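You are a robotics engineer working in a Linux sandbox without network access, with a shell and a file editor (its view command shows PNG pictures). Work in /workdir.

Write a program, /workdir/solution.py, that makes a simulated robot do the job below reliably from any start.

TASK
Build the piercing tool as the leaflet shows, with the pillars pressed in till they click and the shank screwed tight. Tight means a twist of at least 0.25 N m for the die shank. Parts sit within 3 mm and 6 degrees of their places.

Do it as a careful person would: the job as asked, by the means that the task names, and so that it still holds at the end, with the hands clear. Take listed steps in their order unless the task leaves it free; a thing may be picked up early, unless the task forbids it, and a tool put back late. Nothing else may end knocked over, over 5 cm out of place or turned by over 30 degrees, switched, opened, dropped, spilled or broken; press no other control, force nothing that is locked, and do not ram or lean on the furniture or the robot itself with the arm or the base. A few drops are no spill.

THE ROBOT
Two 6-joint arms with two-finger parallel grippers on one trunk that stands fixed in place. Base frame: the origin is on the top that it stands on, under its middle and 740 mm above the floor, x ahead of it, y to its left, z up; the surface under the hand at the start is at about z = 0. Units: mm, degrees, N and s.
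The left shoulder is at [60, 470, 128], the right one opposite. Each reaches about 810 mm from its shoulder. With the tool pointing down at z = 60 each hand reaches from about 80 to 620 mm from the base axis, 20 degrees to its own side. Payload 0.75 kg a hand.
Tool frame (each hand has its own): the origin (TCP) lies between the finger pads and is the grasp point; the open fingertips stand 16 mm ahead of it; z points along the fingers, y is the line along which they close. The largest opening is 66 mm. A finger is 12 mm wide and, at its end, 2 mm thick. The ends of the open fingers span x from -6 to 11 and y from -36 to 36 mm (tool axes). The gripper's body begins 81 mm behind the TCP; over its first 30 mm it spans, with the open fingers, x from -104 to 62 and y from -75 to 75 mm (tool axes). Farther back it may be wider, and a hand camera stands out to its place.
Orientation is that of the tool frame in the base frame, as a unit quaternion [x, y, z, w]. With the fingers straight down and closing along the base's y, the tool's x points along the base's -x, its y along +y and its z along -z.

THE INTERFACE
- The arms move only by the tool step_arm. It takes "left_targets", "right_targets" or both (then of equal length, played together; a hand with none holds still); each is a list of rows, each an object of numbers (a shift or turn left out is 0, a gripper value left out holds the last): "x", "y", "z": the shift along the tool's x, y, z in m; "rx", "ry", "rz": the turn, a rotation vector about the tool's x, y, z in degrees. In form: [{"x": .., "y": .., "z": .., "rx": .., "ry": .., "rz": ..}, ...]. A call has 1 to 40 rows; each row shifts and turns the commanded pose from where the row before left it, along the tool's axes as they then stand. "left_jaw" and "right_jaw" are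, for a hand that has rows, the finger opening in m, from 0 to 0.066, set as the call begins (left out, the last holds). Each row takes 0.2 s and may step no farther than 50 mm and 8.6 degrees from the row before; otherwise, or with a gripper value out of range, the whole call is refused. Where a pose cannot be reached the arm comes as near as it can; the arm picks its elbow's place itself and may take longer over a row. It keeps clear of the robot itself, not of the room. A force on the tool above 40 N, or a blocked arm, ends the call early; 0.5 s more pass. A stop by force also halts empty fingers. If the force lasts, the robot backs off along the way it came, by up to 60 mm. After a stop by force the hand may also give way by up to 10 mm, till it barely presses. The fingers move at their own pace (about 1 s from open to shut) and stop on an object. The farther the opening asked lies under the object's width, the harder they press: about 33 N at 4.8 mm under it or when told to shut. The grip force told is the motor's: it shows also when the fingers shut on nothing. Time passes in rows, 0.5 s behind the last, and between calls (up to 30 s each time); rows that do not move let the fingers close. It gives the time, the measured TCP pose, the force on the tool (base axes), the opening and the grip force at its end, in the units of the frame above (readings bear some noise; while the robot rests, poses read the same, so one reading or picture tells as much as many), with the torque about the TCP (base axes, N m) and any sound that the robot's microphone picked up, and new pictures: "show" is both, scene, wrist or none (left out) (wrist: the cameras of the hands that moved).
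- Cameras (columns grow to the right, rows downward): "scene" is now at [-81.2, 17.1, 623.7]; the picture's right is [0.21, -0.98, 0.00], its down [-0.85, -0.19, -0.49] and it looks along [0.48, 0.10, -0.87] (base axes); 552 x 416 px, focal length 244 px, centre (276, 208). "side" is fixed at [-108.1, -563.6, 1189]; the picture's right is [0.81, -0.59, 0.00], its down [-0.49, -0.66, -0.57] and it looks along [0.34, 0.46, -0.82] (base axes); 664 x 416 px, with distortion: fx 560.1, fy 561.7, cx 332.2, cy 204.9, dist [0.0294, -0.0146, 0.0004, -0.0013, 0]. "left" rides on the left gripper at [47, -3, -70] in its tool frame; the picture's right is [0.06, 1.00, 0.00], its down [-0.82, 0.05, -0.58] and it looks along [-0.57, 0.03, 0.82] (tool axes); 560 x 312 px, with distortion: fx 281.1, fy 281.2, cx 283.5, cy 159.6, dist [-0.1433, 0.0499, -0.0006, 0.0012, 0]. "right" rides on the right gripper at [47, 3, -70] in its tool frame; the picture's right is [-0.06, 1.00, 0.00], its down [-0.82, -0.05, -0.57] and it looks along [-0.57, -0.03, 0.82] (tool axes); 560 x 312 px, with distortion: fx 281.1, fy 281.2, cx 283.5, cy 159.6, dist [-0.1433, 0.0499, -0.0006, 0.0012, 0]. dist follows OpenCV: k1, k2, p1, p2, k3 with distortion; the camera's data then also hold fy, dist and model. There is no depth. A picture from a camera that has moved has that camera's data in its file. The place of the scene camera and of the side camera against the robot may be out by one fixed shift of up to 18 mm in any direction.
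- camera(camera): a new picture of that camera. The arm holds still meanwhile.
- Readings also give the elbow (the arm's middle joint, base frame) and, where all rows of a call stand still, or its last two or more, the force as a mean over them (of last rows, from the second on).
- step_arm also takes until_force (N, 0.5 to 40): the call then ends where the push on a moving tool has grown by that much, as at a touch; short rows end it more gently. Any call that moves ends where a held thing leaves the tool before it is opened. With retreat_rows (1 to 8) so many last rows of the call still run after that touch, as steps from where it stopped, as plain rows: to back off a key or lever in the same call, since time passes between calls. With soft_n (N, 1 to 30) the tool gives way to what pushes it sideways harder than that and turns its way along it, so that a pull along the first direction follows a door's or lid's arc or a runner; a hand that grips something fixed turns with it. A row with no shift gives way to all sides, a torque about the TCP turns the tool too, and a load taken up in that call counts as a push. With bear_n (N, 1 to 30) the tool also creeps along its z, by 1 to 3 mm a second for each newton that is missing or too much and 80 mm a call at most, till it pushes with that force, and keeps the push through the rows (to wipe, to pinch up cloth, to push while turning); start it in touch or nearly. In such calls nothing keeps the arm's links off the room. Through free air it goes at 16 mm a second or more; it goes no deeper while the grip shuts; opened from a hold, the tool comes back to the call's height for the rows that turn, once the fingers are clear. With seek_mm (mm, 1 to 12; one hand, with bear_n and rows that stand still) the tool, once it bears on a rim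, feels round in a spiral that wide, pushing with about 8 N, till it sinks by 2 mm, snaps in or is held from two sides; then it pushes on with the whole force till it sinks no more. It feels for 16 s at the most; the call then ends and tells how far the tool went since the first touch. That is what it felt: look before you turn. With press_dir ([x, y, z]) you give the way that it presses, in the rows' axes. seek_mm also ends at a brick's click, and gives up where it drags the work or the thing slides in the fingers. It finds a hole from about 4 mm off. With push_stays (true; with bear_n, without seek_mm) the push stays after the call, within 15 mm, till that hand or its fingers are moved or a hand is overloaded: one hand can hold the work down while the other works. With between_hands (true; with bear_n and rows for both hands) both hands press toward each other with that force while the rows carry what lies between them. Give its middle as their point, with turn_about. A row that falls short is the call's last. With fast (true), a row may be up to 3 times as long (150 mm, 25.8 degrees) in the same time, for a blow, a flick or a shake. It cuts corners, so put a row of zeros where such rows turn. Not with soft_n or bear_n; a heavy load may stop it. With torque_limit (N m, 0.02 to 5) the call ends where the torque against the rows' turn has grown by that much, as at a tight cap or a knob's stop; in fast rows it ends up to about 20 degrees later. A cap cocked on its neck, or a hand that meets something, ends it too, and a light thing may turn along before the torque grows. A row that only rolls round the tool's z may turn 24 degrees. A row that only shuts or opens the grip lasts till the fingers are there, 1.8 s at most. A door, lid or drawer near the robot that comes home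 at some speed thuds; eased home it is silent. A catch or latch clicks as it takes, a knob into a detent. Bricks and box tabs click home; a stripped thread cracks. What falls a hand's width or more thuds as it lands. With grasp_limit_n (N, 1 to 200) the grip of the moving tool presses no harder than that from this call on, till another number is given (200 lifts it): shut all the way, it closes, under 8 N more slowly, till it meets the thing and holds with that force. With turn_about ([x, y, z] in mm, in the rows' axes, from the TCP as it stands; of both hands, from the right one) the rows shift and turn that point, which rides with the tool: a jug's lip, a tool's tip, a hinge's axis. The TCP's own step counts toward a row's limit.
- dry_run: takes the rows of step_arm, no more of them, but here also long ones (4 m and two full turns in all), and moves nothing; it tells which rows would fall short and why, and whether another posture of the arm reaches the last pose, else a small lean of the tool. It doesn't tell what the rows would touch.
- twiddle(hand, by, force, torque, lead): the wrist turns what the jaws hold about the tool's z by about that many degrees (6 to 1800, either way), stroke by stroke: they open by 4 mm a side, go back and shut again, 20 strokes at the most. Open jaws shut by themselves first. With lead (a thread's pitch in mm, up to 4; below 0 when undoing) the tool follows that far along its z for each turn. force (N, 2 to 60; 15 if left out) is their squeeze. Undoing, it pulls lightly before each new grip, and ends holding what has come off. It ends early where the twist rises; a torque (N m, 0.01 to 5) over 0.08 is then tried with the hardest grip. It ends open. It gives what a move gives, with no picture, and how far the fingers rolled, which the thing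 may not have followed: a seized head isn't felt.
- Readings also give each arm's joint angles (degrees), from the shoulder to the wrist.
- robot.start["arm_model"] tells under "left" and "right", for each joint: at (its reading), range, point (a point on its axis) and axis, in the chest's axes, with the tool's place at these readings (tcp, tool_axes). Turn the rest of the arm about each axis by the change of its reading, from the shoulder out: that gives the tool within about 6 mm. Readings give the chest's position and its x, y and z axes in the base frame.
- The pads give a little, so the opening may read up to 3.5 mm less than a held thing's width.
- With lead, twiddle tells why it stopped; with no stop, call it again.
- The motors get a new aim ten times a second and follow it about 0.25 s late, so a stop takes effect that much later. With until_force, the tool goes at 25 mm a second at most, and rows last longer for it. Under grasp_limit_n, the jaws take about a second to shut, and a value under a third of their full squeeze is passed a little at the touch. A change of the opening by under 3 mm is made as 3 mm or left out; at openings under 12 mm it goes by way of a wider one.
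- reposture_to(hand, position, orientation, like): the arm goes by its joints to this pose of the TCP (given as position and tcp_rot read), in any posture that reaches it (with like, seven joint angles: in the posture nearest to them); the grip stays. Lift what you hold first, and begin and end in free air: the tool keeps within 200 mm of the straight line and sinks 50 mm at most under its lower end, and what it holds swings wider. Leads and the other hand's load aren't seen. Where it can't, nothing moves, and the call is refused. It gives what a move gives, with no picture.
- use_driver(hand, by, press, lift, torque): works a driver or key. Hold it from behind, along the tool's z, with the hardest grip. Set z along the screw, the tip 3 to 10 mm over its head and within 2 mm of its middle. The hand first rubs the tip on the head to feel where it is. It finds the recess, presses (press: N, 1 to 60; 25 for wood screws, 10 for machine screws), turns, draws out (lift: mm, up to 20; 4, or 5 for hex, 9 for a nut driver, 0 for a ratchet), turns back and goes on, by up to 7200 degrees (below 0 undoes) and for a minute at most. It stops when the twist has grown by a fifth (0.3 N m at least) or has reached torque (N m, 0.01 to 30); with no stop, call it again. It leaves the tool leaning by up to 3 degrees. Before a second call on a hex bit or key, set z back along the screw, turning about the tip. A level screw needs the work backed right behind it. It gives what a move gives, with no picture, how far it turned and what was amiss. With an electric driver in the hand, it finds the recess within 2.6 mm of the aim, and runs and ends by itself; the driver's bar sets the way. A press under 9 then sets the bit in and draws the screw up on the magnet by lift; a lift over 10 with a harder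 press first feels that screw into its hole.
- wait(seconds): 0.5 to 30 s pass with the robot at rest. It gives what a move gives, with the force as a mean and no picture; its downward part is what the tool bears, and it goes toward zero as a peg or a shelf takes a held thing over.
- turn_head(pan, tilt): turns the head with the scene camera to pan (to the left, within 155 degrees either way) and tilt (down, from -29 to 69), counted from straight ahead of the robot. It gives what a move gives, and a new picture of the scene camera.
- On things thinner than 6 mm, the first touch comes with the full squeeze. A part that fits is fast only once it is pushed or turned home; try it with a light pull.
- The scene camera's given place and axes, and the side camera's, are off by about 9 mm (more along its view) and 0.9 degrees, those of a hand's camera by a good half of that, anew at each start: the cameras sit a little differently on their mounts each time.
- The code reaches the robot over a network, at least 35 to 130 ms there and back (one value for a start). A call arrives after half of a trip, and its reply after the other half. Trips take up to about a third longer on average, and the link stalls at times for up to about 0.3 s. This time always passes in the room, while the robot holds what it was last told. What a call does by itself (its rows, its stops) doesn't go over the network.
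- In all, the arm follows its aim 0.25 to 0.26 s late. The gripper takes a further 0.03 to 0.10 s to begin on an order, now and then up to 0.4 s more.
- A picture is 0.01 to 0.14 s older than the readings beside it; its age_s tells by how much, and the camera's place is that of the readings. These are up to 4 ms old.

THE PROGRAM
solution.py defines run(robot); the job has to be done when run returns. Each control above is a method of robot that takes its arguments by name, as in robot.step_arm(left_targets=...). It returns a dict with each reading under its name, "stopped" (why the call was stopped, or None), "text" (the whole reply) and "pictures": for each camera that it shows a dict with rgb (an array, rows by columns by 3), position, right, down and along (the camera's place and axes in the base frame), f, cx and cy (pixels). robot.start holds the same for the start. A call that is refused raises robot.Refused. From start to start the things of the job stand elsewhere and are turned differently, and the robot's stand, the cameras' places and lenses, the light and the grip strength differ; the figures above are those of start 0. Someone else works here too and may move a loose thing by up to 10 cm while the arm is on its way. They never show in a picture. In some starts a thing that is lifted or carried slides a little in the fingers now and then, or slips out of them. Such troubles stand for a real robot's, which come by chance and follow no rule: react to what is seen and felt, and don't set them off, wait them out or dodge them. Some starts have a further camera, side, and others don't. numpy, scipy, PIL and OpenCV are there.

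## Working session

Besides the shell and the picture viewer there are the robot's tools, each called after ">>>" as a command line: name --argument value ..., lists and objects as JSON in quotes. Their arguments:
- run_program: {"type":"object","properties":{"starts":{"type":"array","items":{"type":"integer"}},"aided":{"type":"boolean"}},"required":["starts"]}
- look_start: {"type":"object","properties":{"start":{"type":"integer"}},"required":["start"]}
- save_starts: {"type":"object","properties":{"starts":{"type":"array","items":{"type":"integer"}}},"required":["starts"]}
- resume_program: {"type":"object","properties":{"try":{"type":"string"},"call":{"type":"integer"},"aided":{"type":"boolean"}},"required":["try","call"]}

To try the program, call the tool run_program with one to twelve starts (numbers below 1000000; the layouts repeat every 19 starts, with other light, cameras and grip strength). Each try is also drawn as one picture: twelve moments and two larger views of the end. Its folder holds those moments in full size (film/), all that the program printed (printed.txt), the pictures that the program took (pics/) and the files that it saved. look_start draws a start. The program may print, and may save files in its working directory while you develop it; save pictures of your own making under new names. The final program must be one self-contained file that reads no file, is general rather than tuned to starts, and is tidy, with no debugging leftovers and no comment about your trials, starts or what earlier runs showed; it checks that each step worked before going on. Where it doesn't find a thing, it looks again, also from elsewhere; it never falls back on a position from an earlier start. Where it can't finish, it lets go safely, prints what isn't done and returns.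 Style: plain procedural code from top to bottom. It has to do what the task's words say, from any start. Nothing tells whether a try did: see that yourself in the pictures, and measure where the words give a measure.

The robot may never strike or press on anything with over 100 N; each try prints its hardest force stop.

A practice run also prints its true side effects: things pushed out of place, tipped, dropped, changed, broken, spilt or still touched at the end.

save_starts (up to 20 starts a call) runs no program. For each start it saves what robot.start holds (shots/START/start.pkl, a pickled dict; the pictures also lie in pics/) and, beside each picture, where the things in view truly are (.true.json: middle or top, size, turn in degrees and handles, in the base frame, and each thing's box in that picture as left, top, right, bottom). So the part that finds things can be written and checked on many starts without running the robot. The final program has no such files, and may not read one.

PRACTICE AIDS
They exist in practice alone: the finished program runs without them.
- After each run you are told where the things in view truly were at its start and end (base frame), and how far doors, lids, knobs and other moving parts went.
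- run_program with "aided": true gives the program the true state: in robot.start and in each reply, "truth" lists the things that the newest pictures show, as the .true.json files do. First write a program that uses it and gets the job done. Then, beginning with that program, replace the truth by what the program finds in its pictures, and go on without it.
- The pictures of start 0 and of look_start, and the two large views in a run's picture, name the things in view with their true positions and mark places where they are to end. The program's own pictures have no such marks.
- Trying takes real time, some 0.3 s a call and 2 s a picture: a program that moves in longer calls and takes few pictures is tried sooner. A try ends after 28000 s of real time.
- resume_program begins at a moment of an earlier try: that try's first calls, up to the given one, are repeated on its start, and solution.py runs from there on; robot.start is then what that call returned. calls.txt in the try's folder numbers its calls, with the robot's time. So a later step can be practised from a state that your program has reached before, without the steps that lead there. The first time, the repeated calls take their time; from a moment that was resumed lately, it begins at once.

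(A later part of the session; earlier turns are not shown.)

View /workdir/v/m1.png

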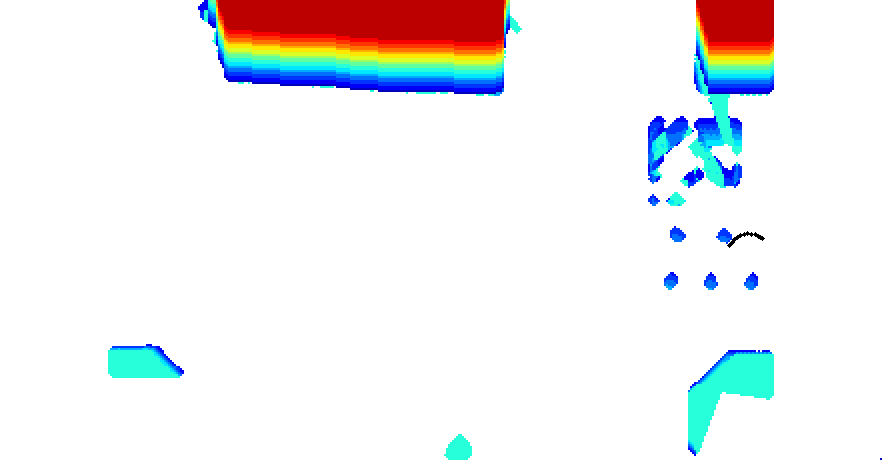

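View /workdir/runs/029_start143/film.png

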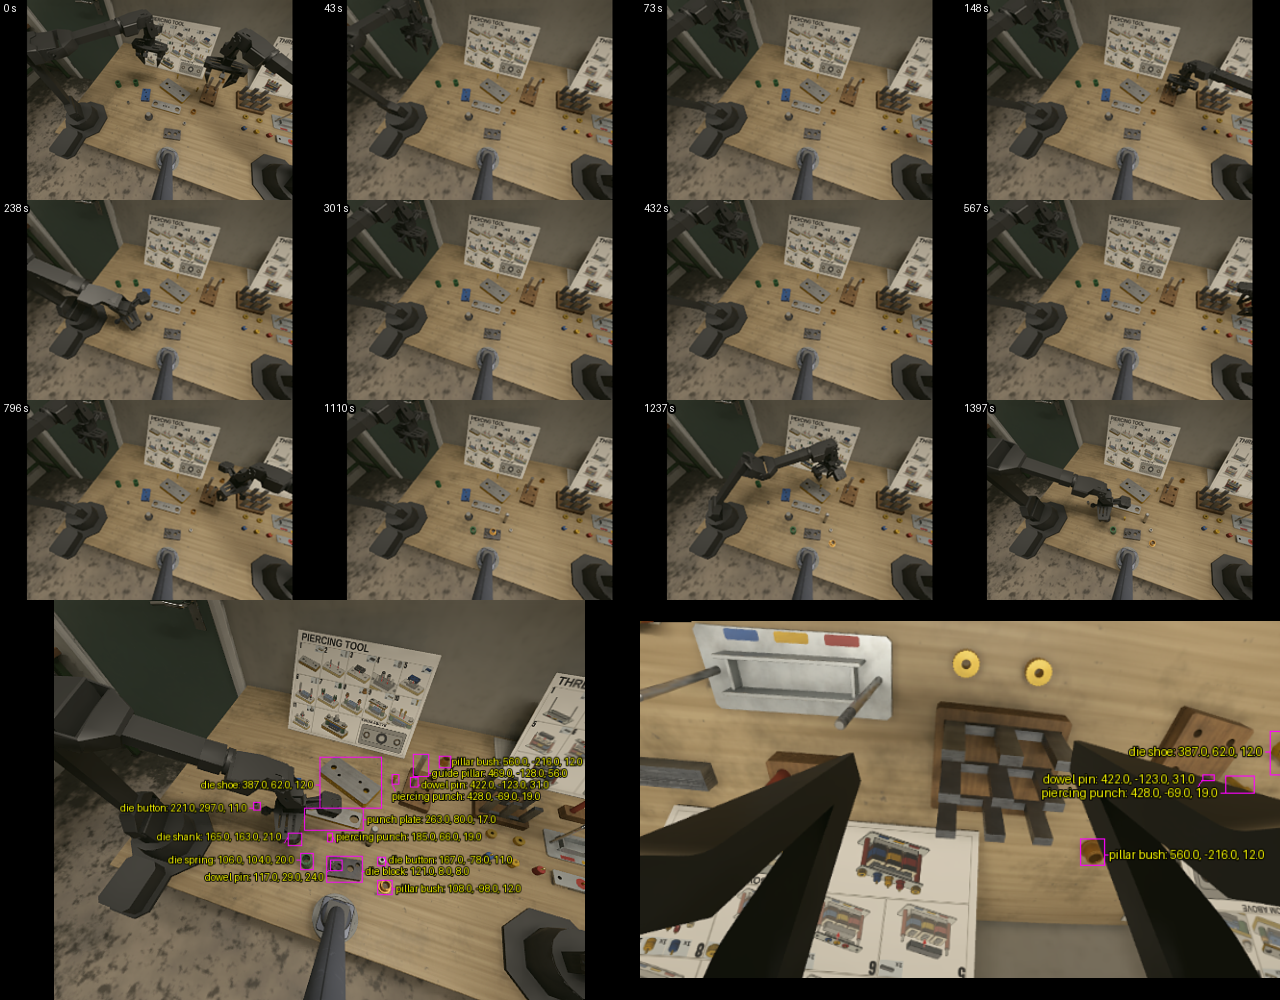

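```bash
cd /workdir; wc -l src/*; cat src/a_base.py
```

```text
   402 src/a_base.py
   355 src/b_see.py
   206 src/c_move.py
   301 src/d_find.py
   244 src/d_plan.py
   447 src/e_hands.py
   289 src/f_job.py
    17 src/t1.py
    20 src/t2.py
    15 src/t3.py
     2 src/t4.py
    34 src/t5.py
    23 src/t6.py
    43 src/t7.py
   107 src/z_dbg.py
  2505 total
"""Builds the piercing tool with two soft, loosely calibrated arms.

Every hand picture is matched against edge models of the parts. One Kalman
filter turns these matches into the parts' poses and the arms' own errors.
Lengths are in mm and angles in degrees; poses are 4 x 4 matrices.
"""
import cv2
import numpy as np
from scipy import ndimage
from scipy.spatial.transform import Rotation

X, Y, Z = 0, 1, 2
BOTH = (1, -1)


class Record:
    """A plain bundle of named values."""

    def __init__(self, **values):
        self.__dict__.update(values)


class Trouble(Exception):
    """A step did not work out."""


world = Record()


# ---------------------------------------------------------------- poses

def shift(x=0.0, y=0.0, z=0.0):
    pose = np.zeros(np.broadcast(x, y, z).shape + (4, 4)) + np.eye(4)
    pose[..., X, 3], pose[..., Y, 3], pose[..., Z, 3] = x, y, z
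    return pose


def about(axis, degrees):
    angle = np.radians(degrees)
    i, j = (axis + 1) % 3, (axis + 2) % 3
    pose = np.zeros(np.shape(angle) + (4, 4)) + np.eye(4)
    pose[..., i, i] = pose[..., j, j] = np.cos(angle)
    pose[..., j, i], pose[..., i, j] = np.sin(angle), -np.sin(angle)
    return pose


def twist(step):
    """The pose for a shift followed by a rotation vector."""
    pose = shift(*step[:3])
    pose[:3, :3] = cv2.Rodrigues(np.radians(np.array(step[3:], float)))[0]
    return pose


def between(a, b):
    """The twist, in the axes of pose a, that leads to pose b."""
    pose = inverse(a) @ b
    return np.r_[pose[:3, 3], Rotation.from_matrix(pose[:3, :3]).as_rotvec(degrees=True)]


def inverse(pose):
    return np.linalg.inv(pose)


def carry(pose, points):
    return np.asarray(points) @ np.swapaxes(pose[..., :3, :3], -1, -2) + pose[..., None, :3, 3]


def adjoint(pose):
    """Restates a small twist of a frame in the axes in which `pose` gives it."""
    turn, place = pose[:3, :3], pose[:3, 3]
    lever = np.radians(np.cross(place, turn.T).T)
    return np.block([[turn, lever], [np.zeros((3, 3)), turn]])


def upright(pose):
    return shift(*pose[:3, 3]) @ about(Z, heading(pose))


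def length(vectors):
    return np.linalg.norm(vectors, axis=-1)


def heading(pose):
    return np.degrees(np.arctan2(pose[..., Y, X], pose[..., X, X]))


def lean(pose):
    return np.degrees(np.arccos(np.clip(pose[..., Z, Z], -1, 1)))


# ---------------------------------------------------------------- the parts

def slab(half_x, half_y, low, high, corner=0.0):
    return Record(round=False, half=np.array([half_x, half_y]),
                  low=low, high=high, corner=corner)


def rod(radius, low, high, top_bevel=0.0, foot_bevel=0.0):
    return Record(round=True, radius=radius, low=low, high=high,
                  top_bevel=top_bevel, foot_bevel=foot_bevel)


def pair(x, y, radius, z):
    return [(side * x, side * y, radius, z) for side in BOTH]


def kind(solids, holes, hue, width=0.0, tips=0.0, mass=0.0, swing=0, end=(0, 0)):
    """The fingers grip `width` and end `tips` above the foot.

    Where the part binds, it is freed by a twist by `swing` or by a push at either `end`.
    From above it shows as a patch of size `patch` (a radius or two half sides) round `middle`.
    """
    shape = Record(solids=solids, holes=holes, hue=np.array(hue, np.float32), width=width, tips=tips,
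                   mass=mass, swing=swing, end=np.array(end), frame=np.eye(4), lying=False,
                   round=solids[0].round, height=max(solid.high for solid in solids),
                   radius=max(s.radius if s.round else length(s.half) for s in solids))
    shape.patch = np.array([0.8 * shape.radius]) if shape.round else solids[0].half
    shape.middle = np.array([0, 0, 0.6 * shape.height if shape.round else solids[0].high])
    return shape


def on_its_side(shape, neck, width, slant=0.0, rights=0.0, marks=()):
    """A round part as it lies: its head toward x, and its `neck`, where it is gripped, over the origin.

    Stood up again, it `rights` itself from a lean of so many degrees. `marks` tell its ends apart.
    """
    frame = about(Y, 90 + slant) @ shift(z=-neck)
    rims = carry(frame, [(side * solid.radius, 0, z) for solid in shape.solids for side in BOTH
                         for z in (solid.low + solid.foot_bevel, solid.high - solid.top_bevel)])
    axis = -rims[:, Z].min()
    return Record(**{**vars(shape), **dict(
        frame=shift(z=axis) @ frame, lying=True, round=False, width=width, tips=max(1.5, axis - 6),
        height=axis + rims[:, Z].max(), radius=length(rims).max(), rights=rights, holes=[*shape.holes, *marks],
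        patch=np.array([shape.height, width]) / 2, middle=np.array([shape.height / 2 - neck, 0, axis]))})


def bore(radius, height):
    return [(0, 0, radius, height), (0, 0, radius, 0)]


# Hues are log(red / green) and log(blue / green), counted from the table's.
STEEL, DULL, WOOD, BLUE = (-0.11, 0.21), (-0.09, 0.17), (0.11, -0.09), (-0.33, 0.54)
GREEN, BRONZE, GOLD = (-0.4, -0.16), (0.2, -0.44), (0.11, -0.47)

KINDS = {
    'shoe': kind([slab(92, 42, 0, 24, 8)], pair(64, 0, 9.3, 24) + pair(32, 12, 5.3, 24), STEEL),
    'rack': kind([slab(68, 42, 0, 22, 4)],
                 [(x, side * 23, radius, 22) for side in BOTH
                  for x, radius in ((0, 6.0), (48, 10.0), (-48, 4.7))], WOOD),
    'dowel': kind([rod(5, 0, 50, 1.2, 1.2)], [], DULL, 10, 29, 0.03, 45),
    'block': kind([slab(42, 25, 0, 16, 3)], pair(15, 0, 8.4, 16) + pair(32, 12, 5.5, 16),
                  STEEL, 50, 3, 0.45, end=(30, -8)),
    'button': kind([rod(8, 0, 22, 1.3, 1.3)], bore(4.3, 22), DULL, 16, 15.5, 0.03, 45),
    'bridge': kind([slab(42, 25, 8, 16.5, 3)],
                   pair(15, 0, 4.6, 16.5) + pair(32, 12, 5.4, 16.5), BLUE, 50, 3, 0.25, end=(30, -8)),
    'pillar': kind([rod(9, 0, 100, 2.9, 1.5)], [], DULL, 18, 42, 0.2, 15),
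    'spring': kind([rod(15.2, 0, 40)], bore(9.5, 40), GREEN, 30, 16, 0.04, 15),
    'bush': kind([rod(16, 0, 4.2), rod(12.3, 4.2, 23, 1.2)], bore(9.4, 23), BRONZE, 25, 7, 0.05, 15),
    'plate': kind([slab(83, 25, 0, 12, 5), rod(5, 12, 34, 1)],
                  pair(64, 0, 13.1, 12) + pair(15, 0, 4.45, 12), STEEL, 50, 2, 0.5, end=(38, 0)),
    'punch': kind([rod(3.9, 0, 30), rod(6.4, 30, 38)], [], GOLD, 13, 31, 0.02, 15),
    'shank': kind([rod(22.5, 0, 8), rod(13, 8, 42, 2)], [], STEEL, 45, 1.5, 0.2),
}
FALLEN = {
    'dowel': on_its_side(KINDS['dowel'], 32, 10),
    'button': on_its_side(KINDS['button'], 14, 16, rights=8),
    'pillar': on_its_side(KINDS['pillar'], 54, 18, marks=2 * [(0, 0, 9, 19.5)]),
    'spring': on_its_side(KINDS['spring'], 24, 30, rights=10),
    'bush': on_its_side(KINDS['bush'], 15, 25, slant=11.5, rights=22),
    'punch': on_its_side(KINDS['punch'], 34, 13, slant=-4.8),
    'shank': on_its_side(KINDS['shank'], 27, 26, slant=17.5, rights=30),
}
PARTS = (['shoe', 'rack', 'plate', 'block', 'bridge', 'shank']
         + 2 * ['spring'] + 2 * ['bush'] + 2 * ['button'] + 2 * ['punch'] + 2 * ['pillar'] + 2 * ['dowel'])


# ---------------------------------------------------------------- the arms

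UPPER_ARM, FOREARM, HAND = 305.85, 300.0, 199.7
GRIP_POINT = np.array([3.5, 0, 11])
LOWEST = np.array([-170, -85, 15, -100, 15, -168])
HIGHEST = np.array([170, 78, 150, 100, 120, 168])
STIFFNESS = np.array([43, 265, 227, 10.4, 37, 10.4])   # N m per radian
# Balls round the arm's base and the head's post, as seen from a shoulder, that a palm may not enter.
GUARDS = [((0, 0, -86), 157), ((-63, 470, -128), 113), ((-63, -470, -128), 113)]

# An arm's errors: joint zeros, mounting, tool, a part that varies from place
# to place, sag under its own weight, and the lengths of its two long links.
ZERO, BASE, TOOL, LOCAL, FLEX, LINK = (slice(*ends) for ends in (
    (0, 6), (6, 12), (12, 18), (18, 24), (24, 27), (27, 29)))
ARM_DOUBT = np.array([1.2, 1.2, 1.2, 3, 1.5, 1.5] + [4] * 3 + [0.5] * 3 + [0.8] * 3 + [0.3] * 3
                     + [0.6] * 3 + [0.15, 0.15, 0.4] + [0.6, 2, 2] + [2, 2])


def forward(angles, links=(0, 0)):
    """The hand's pose from the shoulder. Elbow angles count from straight."""
    waist, shoulder, elbow, roll, pitch, spin = np.moveaxis(angles, -1, 0)
    return (about(Z, waist) @ about(Y, shoulder) @ shift(z=UPPER_ARM + links[0])
            @ about(Y, elbow) @ shift(z=FOREARM + links[1])
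            @ about(Z, roll) @ about(Y, pitch) @ about(Z, spin) @ shift(z=HAND))


def backward(pose, links=(0, 0)):
    """Joint angles for a pose from the shoulder; too far off, the elbow is straight."""
    upper, fore = UPPER_ARM + links[0], FOREARM + links[1]
    x, y, z = np.moveaxis(pose[..., :3, 3] - HAND * pose[..., :3, Z], -1, 0)
    elbow = np.arccos(np.clip((x * x + y * y + z * z - upper ** 2 - fore ** 2)
                              / (2 * upper * fore), -1, 1))
    shoulder = (np.arctan2(np.hypot(x, y), z)
                - np.arctan2(fore * np.sin(elbow), upper + fore * np.cos(elbow)))
    waist = np.arctan2(y, x)
    wrist = about(Y, -np.degrees(shoulder + elbow)) @ about(Z, -np.degrees(waist)) @ pose
    return np.degrees(np.stack([waist, shoulder, elbow,
                                np.arctan2(wrist[..., Y, Z], wrist[..., X, Z]),
                                np.arccos(np.clip(wrist[..., Z, Z], -1, 1)),
                                np.arctan2(wrist[..., Z, Y], -wrist[..., Z, X])], -1))


def weights(angles, load=0.0):
    """The weight of the arm and its load as a moment on each joint, in kg m."""
    _, shoulder, elbow, roll, pitch, _ = np.radians(np.moveaxis(angles, -1, 0))
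    fore = shoulder + elbow
    hand = (0.072 + 0.21 * load) * (np.sin(fore) * np.cos(pitch)
                                    + np.cos(fore) * np.sin(pitch) * np.cos(roll))
    on_elbow = (0.375 + 0.3 * load) * np.sin(fore) + hand
    on_shoulder = (0.667 + 0.306 * load) * np.sin(shoulder) + on_elbow
    none = 0 * hand
    return np.stack([none, on_shoulder, on_elbow, none, hand, none], -1)


def sag(errors, angles, load):
    flex = np.zeros(6)
    flex[[1, 2, 4]] = errors[FLEX]
    return errors[ZERO] + flex * weights(angles, load)


def hand_pose(arm, angles=None, errors=None):
    """Where the hand truly is at these readings of the motors."""
    angles = arm.angles if angles is None else angles
    errors = arm.errors if errors is None else errors
    true = angles
    for _ in range(3):
        true = angles + sag(errors, true, arm.load)
    return (arm.shoulder @ twist(errors[BASE]) @ forward(true, errors[LINK])
            @ twist(errors[TOOL] + errors[LOCAL]))


def angles_for(arm, poses):
    """The readings of the motors at which the hand truly has these poses."""
    errors = arm.errors
    true = backward(inverse(arm.shoulder @ twist(errors[BASE])) @ poses
                    @ inverse(twist(errors[TOOL] + errors[LOCAL])), errors[LINK])
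    return true - sag(errors, true, arm.load)


def guard_room(angles):
    """How far the palm is from where the robot would hold it back."""
    palm = carry(forward(angles), [(0, 30, -55), (0, -30, -55)])
    return np.min([length(palm - centre).min(-1) - radius for centre, radius in GUARDS], 0)


def within_reach(angles, spare=0.0):
    return ((angles > LOWEST + spare) & (angles < HIGHEST - spare)).all(-1) & (guard_room(angles) > spare)


# ---------------------------------------------------------------- the filter

def set_up(robot):
    world.robot = robot
    world.random = np.random.default_rng(0)
    world.arms, world.parts, world.sounds, world.room, world.mishaps = [], [], [], None, 0
    world.failures = (Trouble, robot.Refused)
    size = len(ARM_DOUBT)
    for number, name in enumerate(('left', 'right')):
        world.arms.append(Record(
            name=name, side=BOTH[number], shoulder=shift(60, 470 * BOTH[number], 128),
            slot=np.arange(size) + number * size, errors=np.zeros(size), last_look=None,
            table_hue=None, held=None, width=0.0, load=0.0, play=np.zeros((6, 2)),
            play_doubt=np.tile(np.diag([0.06, 0.01]), (6, 1, 1))))
    for number, name in enumerate(PARTS):
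        world.parts.append(Record(
            name=name, kind=KINDS[name], slot=np.arange(6) + 2 * size + 6 * number,
            pose=None, on=None, place=None, fit=None, misses=0, last_seen=None))
    world.shoe, world.rack = world.parts[:2]
    world.doubt = np.diag(np.r_[ARM_DOUBT, ARM_DOUBT, np.ones(6 * len(PARTS))] ** 2)
    for name, x in (('dowel', 0), ('pillar', 48)):
        for part, side in zip(named(name), BOTH):
            put(part, world.rack, shift(x, side * 23, 6), [0.6, 0.6, 0.2, 1, 1, 0.1])
    take_in(robot.start)
    for arm in world.arms:
        reading = arm.shoulder @ forward(arm.angles)
        arm.camera = inverse(reading) @ camera_pose(robot.start['pictures'][arm.name])


def take_in(reply):
    world.reply = reply
    world.sounds += reply.get('heard', '').replace(',', ' ').split()
    for arm in world.arms:
        pose = shift(*reply[arm.name + '_position'])
        pose[:3, :3] = Rotation.from_quat(reply[arm.name + '_tcp_rot']).as_matrix()
        arm.angles = backward(inverse(arm.shoulder) @ pose)
        arm.opening = reply[arm.name + '_grip_width']
        arm.force = np.array(reply.get(arm.name + '_mean force', reply[arm.name + '_wrist_force']))
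        arm.torque = np.array(reply[arm.name + '_moment'])


def pose_of(thing):
    """The pose of a part or a hand in the base frame; None stands for the table."""
    if thing is None:
        return np.eye(4)
    return hand_pose(thing) if thing in world.arms else pose_of(thing.on) @ thing.pose


def slope_of(thing):
    """How the filter's state moves a part or a hand, as a twist in its own axes."""
    slope = np.zeros((6, len(world.doubt)))
    if thing in world.arms:
        pose = hand_pose(thing)
        for index, step in zip(thing.slot, 0.01 * np.eye(len(thing.slot))):
            slope[:, index] = between(pose, hand_pose(thing, errors=thing.errors + step)) / 0.01
    elif thing is not None:
        slope = adjoint(inverse(thing.pose)) @ slope_of(thing.on)
        slope[:, thing.slot] += np.eye(6)
    return slope


def is_known(thing):
    return thing not in world.parts or thing.pose is not None and is_known(thing.on)


def placed_parts():
    return [part for part in world.parts if is_known(part)]


def named(name):
    return [part for part in world.parts if part.name == name]


def on_tool(thing):
    return thing is world.shoe or thing in world.parts and on_tool(thing.on)


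def put(part, on, pose, doubt):
    """Forgets what was known of a part and gives it a new pose on its carrier."""
    part.on, part.pose, part.misses = on, pose, 0
    world.doubt[part.slot] = world.doubt[:, part.slot] = 0
    loosen(part, doubt)


def loosen(part, doubt):
    world.doubt[part.slot, part.slot] += np.square(doubt)


def lay(part, pose, doubt):
    """Notes that a part rests on the table."""
    turn = 0.1 if part.kind.round else 3 * doubt if part.kind.lying else doubt
    put(part, None, shift(*pose[:2, 3]) @ about(Z, heading(pose)), [doubt, doubt, 0.05, 0.03, 0.03, turn])


def slip_spread(part, pivot, slide):
    """The covariance of a held part that turns between the pads and slides down along them."""
    turns = (adjoint(inverse(part.pose) @ shift(*GRIP_POINT))
             * [slide / 4, 0.05, slide / 4, pivot / 6, pivot, pivot / 6])
    return turns @ turns.T + np.diag([0, 0, slide ** 2, 0, 0, 0])


def may_have_slipped(part, pivot, slide):
    world.doubt[np.ix_(part.slot, part.slot)] += slip_spread(part, pivot, slide)


def hand_over(part, carrier):
    """From now on the part moves with another carrier; it stays where it is."""
    pose = inverse(pose_of(carrier)) @ pose_of(part)
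    change = np.eye(len(world.doubt))
    change[part.slot] = slope_of(part) - adjoint(inverse(pose)) @ slope_of(carrier)
    world.doubt = change @ world.doubt @ change.T
    part.on, part.pose = carrier, pose


def learn(slope, before, found, after):
    """Takes in that a twist with covariance `before` was `found` with covariance `after`."""
    gain = np.linalg.solve(before, slope @ world.doubt).T
    step = gain @ found
    world.doubt -= gain @ (before - after) @ gain.T
    world.doubt = (world.doubt + world.doubt.T) / 2
    for arm in world.arms:
        arm.errors = arm.errors + step[arm.slot]
    for part in placed_parts():
        part.pose = part.pose @ twist(step[part.slot])


def forget_local_error(arm):
    """An arm's local error fades with the way that it has gone."""
    if arm.last_look is not None:
        way = length((arm.angles - arm.last_look) / [25, 25, 40, 50, 50, 90])
        keep, slot = np.exp(-way), arm.slot[LOCAL]
        arm.errors[LOCAL] *= keep
        world.doubt[slot] *= keep
        world.doubt[:, slot] *= keep
        world.doubt[slot, slot] += (1 - keep ** 2) * ARM_DOUBT[LOCAL] ** 2
    arm.last_look = arm.angles
```

```bash
cd /workdir; cat src/b_see.py
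```

```text
# ---------------------------------------------------------------- edges in pictures

def camera_pose(picture):
    pose = shift(*picture['position'])
    axes = np.array([picture['right'], picture['down'], picture['along']]).T
    pose[:3, :3] = Rotation.from_matrix(axes).as_matrix()
    return pose


def make_view(picture):
    image = cv2.GaussianBlur(picture['rgb'].astype(np.float32), (0, 0), 0.6) + 12
    return Record(image=image, free=np.ones(image.shape[:2], np.uint8), ridges=None,
                  focus=np.array([picture['f'], picture.get('fy', picture['f'])]),
                  centre=np.array([picture['cx'], picture['cy']]),
                  lens=np.array(picture.get('dist', np.zeros(5))))


def project(view, points):
    """Pixels of points that are given in the camera's axes."""
    depth = np.maximum(points[..., Z], 5)
    x, y = points[..., X] / depth, points[..., Y] / depth
    k1, k2, p1, p2, _ = view.lens
    r = np.minimum(x * x + y * y, 3)
    bend = 1 + r * (k1 + k2 * r)
    return np.stack([x * bend + 2 * p1 * x * y + p2 * (r + 2 * x * x),
                     y * bend + 2 * p2 * x * y + p1 * (r + 2 * y * y)], -1) * view.focus + view.centre


def sample(image, pixels):
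    pixels = pixels.astype(np.float32)
    return cv2.remap(image, pixels[..., 0], pixels[..., 1], cv2.INTER_LINEAR,
                     borderMode=cv2.BORDER_REPLICATE)


def in_sight(view, pixels):
    size = np.array(view.free.shape[::-1])
    at = np.clip(pixels, 0, size - 1).round().astype(int)
    return ((pixels > 3) & (pixels < size - 4)).all(-1) & (view.free[at[..., 1], at[..., 0]] > 0)


def ring(x, y, radius, z, count=24):
    """Points of an edge, each with its direction."""
    angle = (np.arange(count) + 0.5) * 2 * np.pi / count
    cos, sin, none = np.cos(angle), np.sin(angle), np.zeros(count)
    return np.c_[x + radius * cos, y + radius * sin, z + none, -sin, cos, none]


def line(a, b):
    a, way = np.array(a, float), np.subtract(b, a)
    count = int(np.clip(2 * np.sqrt(length(way)), 4, 22))
    steps = (np.arange(count)[:, None] + 0.5) / count
    return np.c_[a + steps * way, np.tile(way / length(way), (count, 1))]


def edges_of(shape, eye):
    """The edges of a part, and its outline as seen from `eye`."""
    eye = carry(inverse(shape.frame), [eye])[0]
    edges = [ring(*hole) for hole in shape.holes]
    for solid in shape.solids:
        if solid.round:
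            top, foot = solid.high - solid.top_bevel, solid.low + solid.foot_bevel
            edges += [ring(0, 0, solid.radius, top), ring(0, 0, solid.radius, foot)]
            if solid.top_bevel:
                edges.append(ring(0, 0, solid.radius - solid.top_bevel, solid.high))
            spread = np.arccos(min(1, solid.radius / length(eye[:2])))
            for side in BOTH:
                angle = np.arctan2(eye[Y], eye[X]) + side * spread
                x, y = solid.radius * np.cos(angle), solid.radius * np.sin(angle)
                edges.append(line((x, y, foot), (x, y, top)))
        else:
            (x, y), corner = solid.half, solid.corner
            for z in (solid.low, solid.high):
                for side in BOTH:
                    edges += [line((corner - x, side * y, z), (x - corner, side * y, z)),
                              line((side * x, corner - y, z), (side * x, y - corner, z))]
    edges = np.vstack(edges)
    return np.c_[carry(shape.frame, edges[:, :3]), edges[:, 3:] @ shape.frame[:3, :3].T]


def hidden_by(shape, points, eye, grow):
    """Whether the part lies between the eye and each point (both in its axes)."""
    rays = (eye - points) @ shape.frame[:3, :3]
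    points = (points - shape.frame[:3, 3]) @ shape.frame[:3, :3]
    rays[abs(rays) < 1e-9] = 1e-9
    hidden = np.zeros(len(points), bool)
    for solid in shape.solids:
        if solid.round:
            bounds = [(Z, solid.low + 0.8 * solid.foot_bevel, solid.high - 0.8 * solid.top_bevel)]
        else:
            bounds = [(Z, solid.low, solid.high)] + [(a, -solid.half[a], solid.half[a]) for a in (X, Y)]
        enter, leave = 0.0, 1.0
        for axis, low, high in bounds:
            ends = (np.array([[low - grow], [high + grow]]) - points[:, axis]) / rays[:, axis]
            enter, leave = np.maximum(enter, ends.min(0)), np.minimum(leave, ends.max(0))
        hit = enter < leave
        if solid.round:
            at, way = points[:, :2], rays[:, :2]
            nearest = np.clip(-(at * way).sum(1) / (way * way).sum(1), enter, leave)
            hit &= length(at + nearest[:, None] * way) < solid.radius + grow
        hidden |= hit
    return hidden


def visible_edges(view, shape, pose, others):
    """Edge points that the camera sees. Poses are in the camera's axes."""
    eye = inverse(pose)[:3, 3]
    edges = edges_of(shape, eye)
    edges = edges[~hidden_by(shape, edges[:, :3], eye, -0.25)]
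    points = carry(pose, edges[:, :3])
    seen = (points[:, Z] > 20) & in_sight(view, project(view, points))
    for other, other_pose in others:
        if seen.any():
            into = inverse(other_pose)
            seen[seen] = ~hidden_by(other, carry(into, points[seen]), into[:3, 3], -0.1)
    return edges[seen]


def in_picture(view, edges, pose):
    """Pixels and normals of edge points, and how a twist of the pose moves them."""
    points = edges[:, :3]
    nudges = ([points, points + 0.01 * edges[:, 3:]] + [points + 0.01 * axis for axis in np.eye(3)]
              + [points + np.radians(0.01) * np.cross(axis, points) for axis in np.eye(3)])
    pixels = project(view, carry(pose, np.array(nudges)))
    moves = (pixels[1:] - pixels[0]) / 0.01
    normals = moves[0][:, ::-1] * [1, -1] / (length(moves[0])[:, None] + 1e-9)
    return pixels[0], normals, moves[1:]


def contrast(change):
    """The strength of a change in colour; a change of hue counts more than one of light."""
    grey = change.mean(-1)
    return np.sqrt(grey ** 2 + 6 * np.square(change - grey[..., None]).mean(-1))


def nearest_edges(view, pixels, normals, blur):
    """How far along each normal the picture has an edge, and how clear it is."""
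    reach = np.ceil(2.5 * blur) + 1
    steps = np.arange(-reach, reach + 0.1, 0.5)
    colours = sample(view.image, pixels[:, None] + steps[:, None] * normals[:, None])
    middle = len(steps) // 2
    light = colours[:, middle - 4:middle + 5].mean(1)[:, None]
    ridge = contrast((colours[:, 2:] - colours[:, :-2]) / light)
    before, here, after, steps = ridge[:, :-2], ridge[:, 1:-1], ridge[:, 2:], steps[2:-2]
    score = ((here >= after) & (here > before)) * np.minimum(here, 0.12)
    score = score * np.exp(-0.5 * (steps / (1.3 * blur)) ** 2)
    best = np.arange(len(pixels)), score.argmax(1)
    bend = np.minimum(before[best] - 2 * here[best] + after[best], -1e-9)
    offsets = steps[best[1]] + 0.25 * np.clip((before[best] - after[best]) / bend, -1, 1)
    return offsets, (score[best] > 0) * np.clip((here[best] - 0.012) / 0.06, 0, 1)


def ridges_of(view):
    """Maps of edge strength, one for each of eight directions."""
    if view.ridges is None:
        light = np.log(view.image)
        across, down = (cv2.Sobel(light, cv2.CV_32F, *order) / 8 for order in ((1, 0), (0, 1)))
        maps = [contrast(across * np.float32(np.cos(a)) + down * np.float32(np.sin(a)))
                for a in np.arange(8) * np.pi / 8]
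        view.ridges = np.array([cv2.GaussianBlur(np.minimum(m, 0.07) / 0.07 * view.free, (0, 0), 1.0)
                                for m in maps])
    return view.ridges


def rough_fit(view, edges, pose, doubt):
    """The best of a narrowing cloud of twists drawn from the covariance `doubt`."""
    pixels, normals, moves = in_picture(view, edges, pose)
    ridges = ridges_of(view)
    way = np.round(np.arctan2(normals[:, 1], normals[:, 0]) * 8 / np.pi).astype(int) % 8
    root = np.linalg.cholesky(doubt)
    cloud = np.zeros((1, 6))
    for spread, count in ((1.3, 2400), (0.35, 40), (0.12, 30), (0.04, 20)):
        cloud = np.repeat(cloud, count, 0)
        cloud += spread * world.random.standard_normal(cloud.shape)
        at = pixels + np.tensordot(cloud @ root.T, moves, 1)
        at = np.clip(at, 0, np.array(view.free.shape[::-1]) - 1).round().astype(int)
        score = ridges[way, at[..., 1], at[..., 0]].mean(1) - 0.003 * np.square(cloud).sum(1)
        cloud = cloud[np.argsort(-score)[:20]]
    return root @ cloud[0]


def fine_fit(view, edges, pose, doubt, step, blurs):
    """Pulls the edges onto the picture's: the twist, its covariance and the share that fit."""
    prior = np.linalg.inv(doubt)
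    for blur in blurs:
        pixels, normals, moves = in_picture(view, edges, pose @ twist(step))
        offsets, clear = nearest_edges(view, pixels, normals, blur)
        slope = (moves * normals).sum(-1).T
        change = np.zeros(6)
        for _ in range(4):
            miss = offsets - slope @ change
            weight = clear / (1 + (miss / (0.6 * blur)) ** 2) ** 2 / (0.9 * blur) ** 2
            known = slope.T @ (weight[:, None] * slope) + prior
            change = np.linalg.solve(known, slope.T @ (weight * offsets) - prior @ step)
        step = step + change
    return step, np.linalg.inv(known), float(np.mean(clear * (abs(miss) < 0.9)))


def fit_part(view, shape, pose, doubt, others):
    """Finds a part near its expected pose in the camera's axes; None if too little shows."""
    edges = visible_edges(view, shape, pose, others)
    if len(edges) < 16:
        return None
    moves = in_picture(view, edges, pose)[2]
    spread = np.sqrt(np.einsum('inp,ij,jnp->', moves, doubt, moves) / len(edges) / 2)
    step, blurs = np.zeros(6), (2, 1.5, 1, 1)
    if spread > 1.5:
        step = rough_fit(view, edges, pose, doubt)
        step = fine_fit(view, edges, pose, doubt, step, (3, 2, 1.5) if spread > 6 else (1.5,))[0]
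        edges, blurs = visible_edges(view, shape, pose @ twist(step), others), (1.5, 1, 1)
        if len(edges) < 16:
            return None
    step, after, share = fine_fit(view, edges, pose, doubt, step, blurs)
    return Record(step=step, after=after, share=share, count=len(edges), spread=spread,
                  surprise=np.sqrt(step @ np.linalg.solve(doubt, step)))


# ---------------------------------------------------------------- the hand cameras

# Corners of a finger, from its inner face: tip, far edge and outer edge.
TIP_NEAR, TIP_FAR, TIP_OUTER = (8.4, 0, 14.8), (-1.4, 0, 14.8), (8.4, 2.3, 14.8)
FAR_EDGE, OUTER_EDGE = (-14.25, 3.55, -21.2), (14.8, 15.2, -16.2)
MISSES = 3
FIT_NOISE = np.diag(np.square([0.12, 0.12, 0.2, 0.12, 0.12, 0.06]))


def on_finger(points, side, opening):
    return (np.array(points, float) + [0, opening / 2, 0]) * [1, side, 1]


def find_fingers(arm, picture):
    """Finds the camera's true place on the hand from the fingers' dark outline."""
    view = make_view(picture)
    outline = ((TIP_NEAR, TIP_FAR), (TIP_FAR, FAR_EDGE), (OUTER_EDGE, TIP_OUTER))
    edges = np.vstack([line(*on_finger(ends, side, arm.opening)[::-side])
                       for side in BOTH for ends in outline])
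    pose = inverse(arm.camera)
    normals = in_picture(view, edges, pose)[1]
    trials = np.mgrid[-12:12.1, -12:12.1, -24:24.1:1.5].reshape(3, -1).T
    pixels = project(view, carry(pose, edges[:, :3]) + trials[:, None])
    light = cv2.GaussianBlur(np.log(view.image.mean(2)), (0, 0), 2)
    rise = sample(light, pixels + 1.5 * normals) - sample(light, pixels - 1.5 * normals)
    pose = shift(*trials[np.clip(rise, -0.1, 0.5).mean(1).argmax()]) @ pose
    doubt = np.diag(np.square([5, 5, 5, 0.3, 0.3, 0.3]))
    return inverse(pose @ twist(fine_fit(view, edges, pose, doubt, np.zeros(6), (3, 2, 1.5, 1, 1))[0]))


def hand_view(arm, picture):
    """A hand camera's view, with the fingers masked out."""
    view = make_view(picture)
    outline = [(-23, 6, -45), FAR_EDGE, TIP_FAR, TIP_NEAR, TIP_OUTER, OUTER_EDGE,
               (14.8, 45, -16.2), (14.8, 110, -16.2), (-70, 160, -45), (-70, 6, -65)]
    for side in BOTH:
        pixels = project(view, carry(inverse(arm.camera), on_finger(outline, side, arm.opening)))
        cv2.fillPoly(view.free, [pixels.round().astype(np.int32)], 0)
    view.free = cv2.erode(view.free, np.ones((5, 5), np.uint8))
    return view


def traced(view, things, width):
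    """The pixels near the edges of these things."""
    mask = np.zeros_like(view.free)
    for shape, pose in things:
        edges = visible_edges(view, shape, pose, [])
        ends = project(view, carry(pose, edges[:, None, :3] + width / 2 * np.c_[[-1, 1]] * edges[:, None, 3:]))
        cv2.polylines(mask, list(ends.round().astype(np.int32)), False, 1, width)
    return mask


def support(view, shape, pose, others):
    """The share of a part's edges that show at all, and are not better put down to the others."""
    taken = traced(view, others, 3)
    pixels, normals, _ = in_picture(view, visible_edges(view, shape, pose, others), pose)
    offsets, clear = nearest_edges(view, pixels, normals, 1)
    columns, rows = pixels.round().astype(int).T
    return np.minimum(np.minimum(4 * clear, 1) * np.exp(-0.8 * offsets ** 2), 1 - 0.6 * taken[rows, columns]).mean()


def slipped_fit(view, part, pose, doubt, others):
    """A fit of the held part that allows for a slip, if it is plainly better than the one without."""
    for slide in (3, 0.3):
        wide = fit_part(view, part.kind, pose, doubt + slip_spread(part, 7, slide), others)
        if wide is None or wide.step[Z] < 1:
            break
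    if is_good(wide) and part.fit is not None and wide.share > part.fit.share:
        gain = np.subtract(*(support(view, part.kind, pose @ twist(fit.step), others) for fit in (wide, part.fit)))
        if gain > 0.03 and gain + wide.share - part.fit.share > 0.2:
            wide.slide = slide
            return wide
    return None


def notice_slide(arm, view):
    """Finds out whether the held part has slid a long way down between the fingers."""
    part, into = arm.held, inverse(hand_pose(arm) @ arm.camera)
    others = [(other.kind, into @ pose_of(other)) for other in placed_parts() if other is not part]
    doubt = world.doubt[np.ix_(part.slot, part.slot)] + FIT_NOISE
    room = part.kind.height - carry(inverse(part.pose), [GRIP_POINT])[0, Z]
    options = [(0.0, 0.0)]
    for start, spread in [(0, 0)] + [(start, slip_spread(part, 7, 3)) for start in np.arange(0, room + 4, 7)]:
        pose = into @ pose_of(part) @ shift(z=-start)
        fit = fit_part(view, part.kind, pose, doubt + spread, others)
        if fit is not None:
            score, slide = fit.share + support(view, part.kind, pose @ twist(fit.step), others), start - fit.step[Z]
            options.append((score - 0.2, slide) if slide > 6 and is_good(fit) else (score * (slide <= 6), 0.0))
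    slide = max(options)[1]
    if slide:
        log('SLID', part.name, slide, sorted(options)[::-1][:4])
        part.pose = part.pose @ shift(z=-slide)
        may_have_slipped(part, 7, 3)


def match(arm, view, parts):
    """Matches those of the parts that should be in view, and notes for each how well it fits."""
    hand_slope = None
    for part in sorted(parts, key=lambda p: (p is arm.held, -p.kind.radius)):
        if part is arm.held and not part.kind.lying:
            notice_slide(arm, view)
        into = inverse(hand_pose(arm) @ arm.camera)
        pose, part.fit = into @ pose_of(part), None
        if len(visible_edges(view, part.kind, pose, [])) < 16:
            continue
        hand_slope = slope_of(arm) if hand_slope is None else hand_slope
        others = [(other.kind, into @ pose_of(other)) for other in placed_parts() if other is not part]
        slope = slope_of(part) - adjoint(inverse(arm.camera @ pose)) @ hand_slope
        doubt = slope @ world.doubt @ slope.T + FIT_NOISE
        part.fit = fit_part(view, part.kind, pose, doubt, others)
        wide = part is arm.held and slipped_fit(view, part, pose, doubt, others)
        if wide:
            may_have_slipped(part, 7, wide.slide)
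            part.fit, doubt = wide, doubt + slip_spread(part, 7, wide.slide)
        if is_good(part.fit):
            learn(slope, doubt, part.fit.step, part.fit.after)


def study(arm, view):
    forget_local_error(arm)
    match(arm, view, placed_parts())
    for part in placed_parts():
        if is_good(part.fit):
            part.misses = 0
        elif part.fit is not None and length(pose_of(part)[:3, 3] - hand_pose(arm)[:3, 3]) < 250:
            part.misses += part.fit.share < 0.3


def is_good(fit):
    return fit is not None and fit.share > 0.42 and fit.surprise < 6


def look(arm):
    send(arm, [arm.aim], show='wrist')
    view = hand_view(arm, world.reply['pictures'][arm.name])
    study(arm, view)
    return view
```

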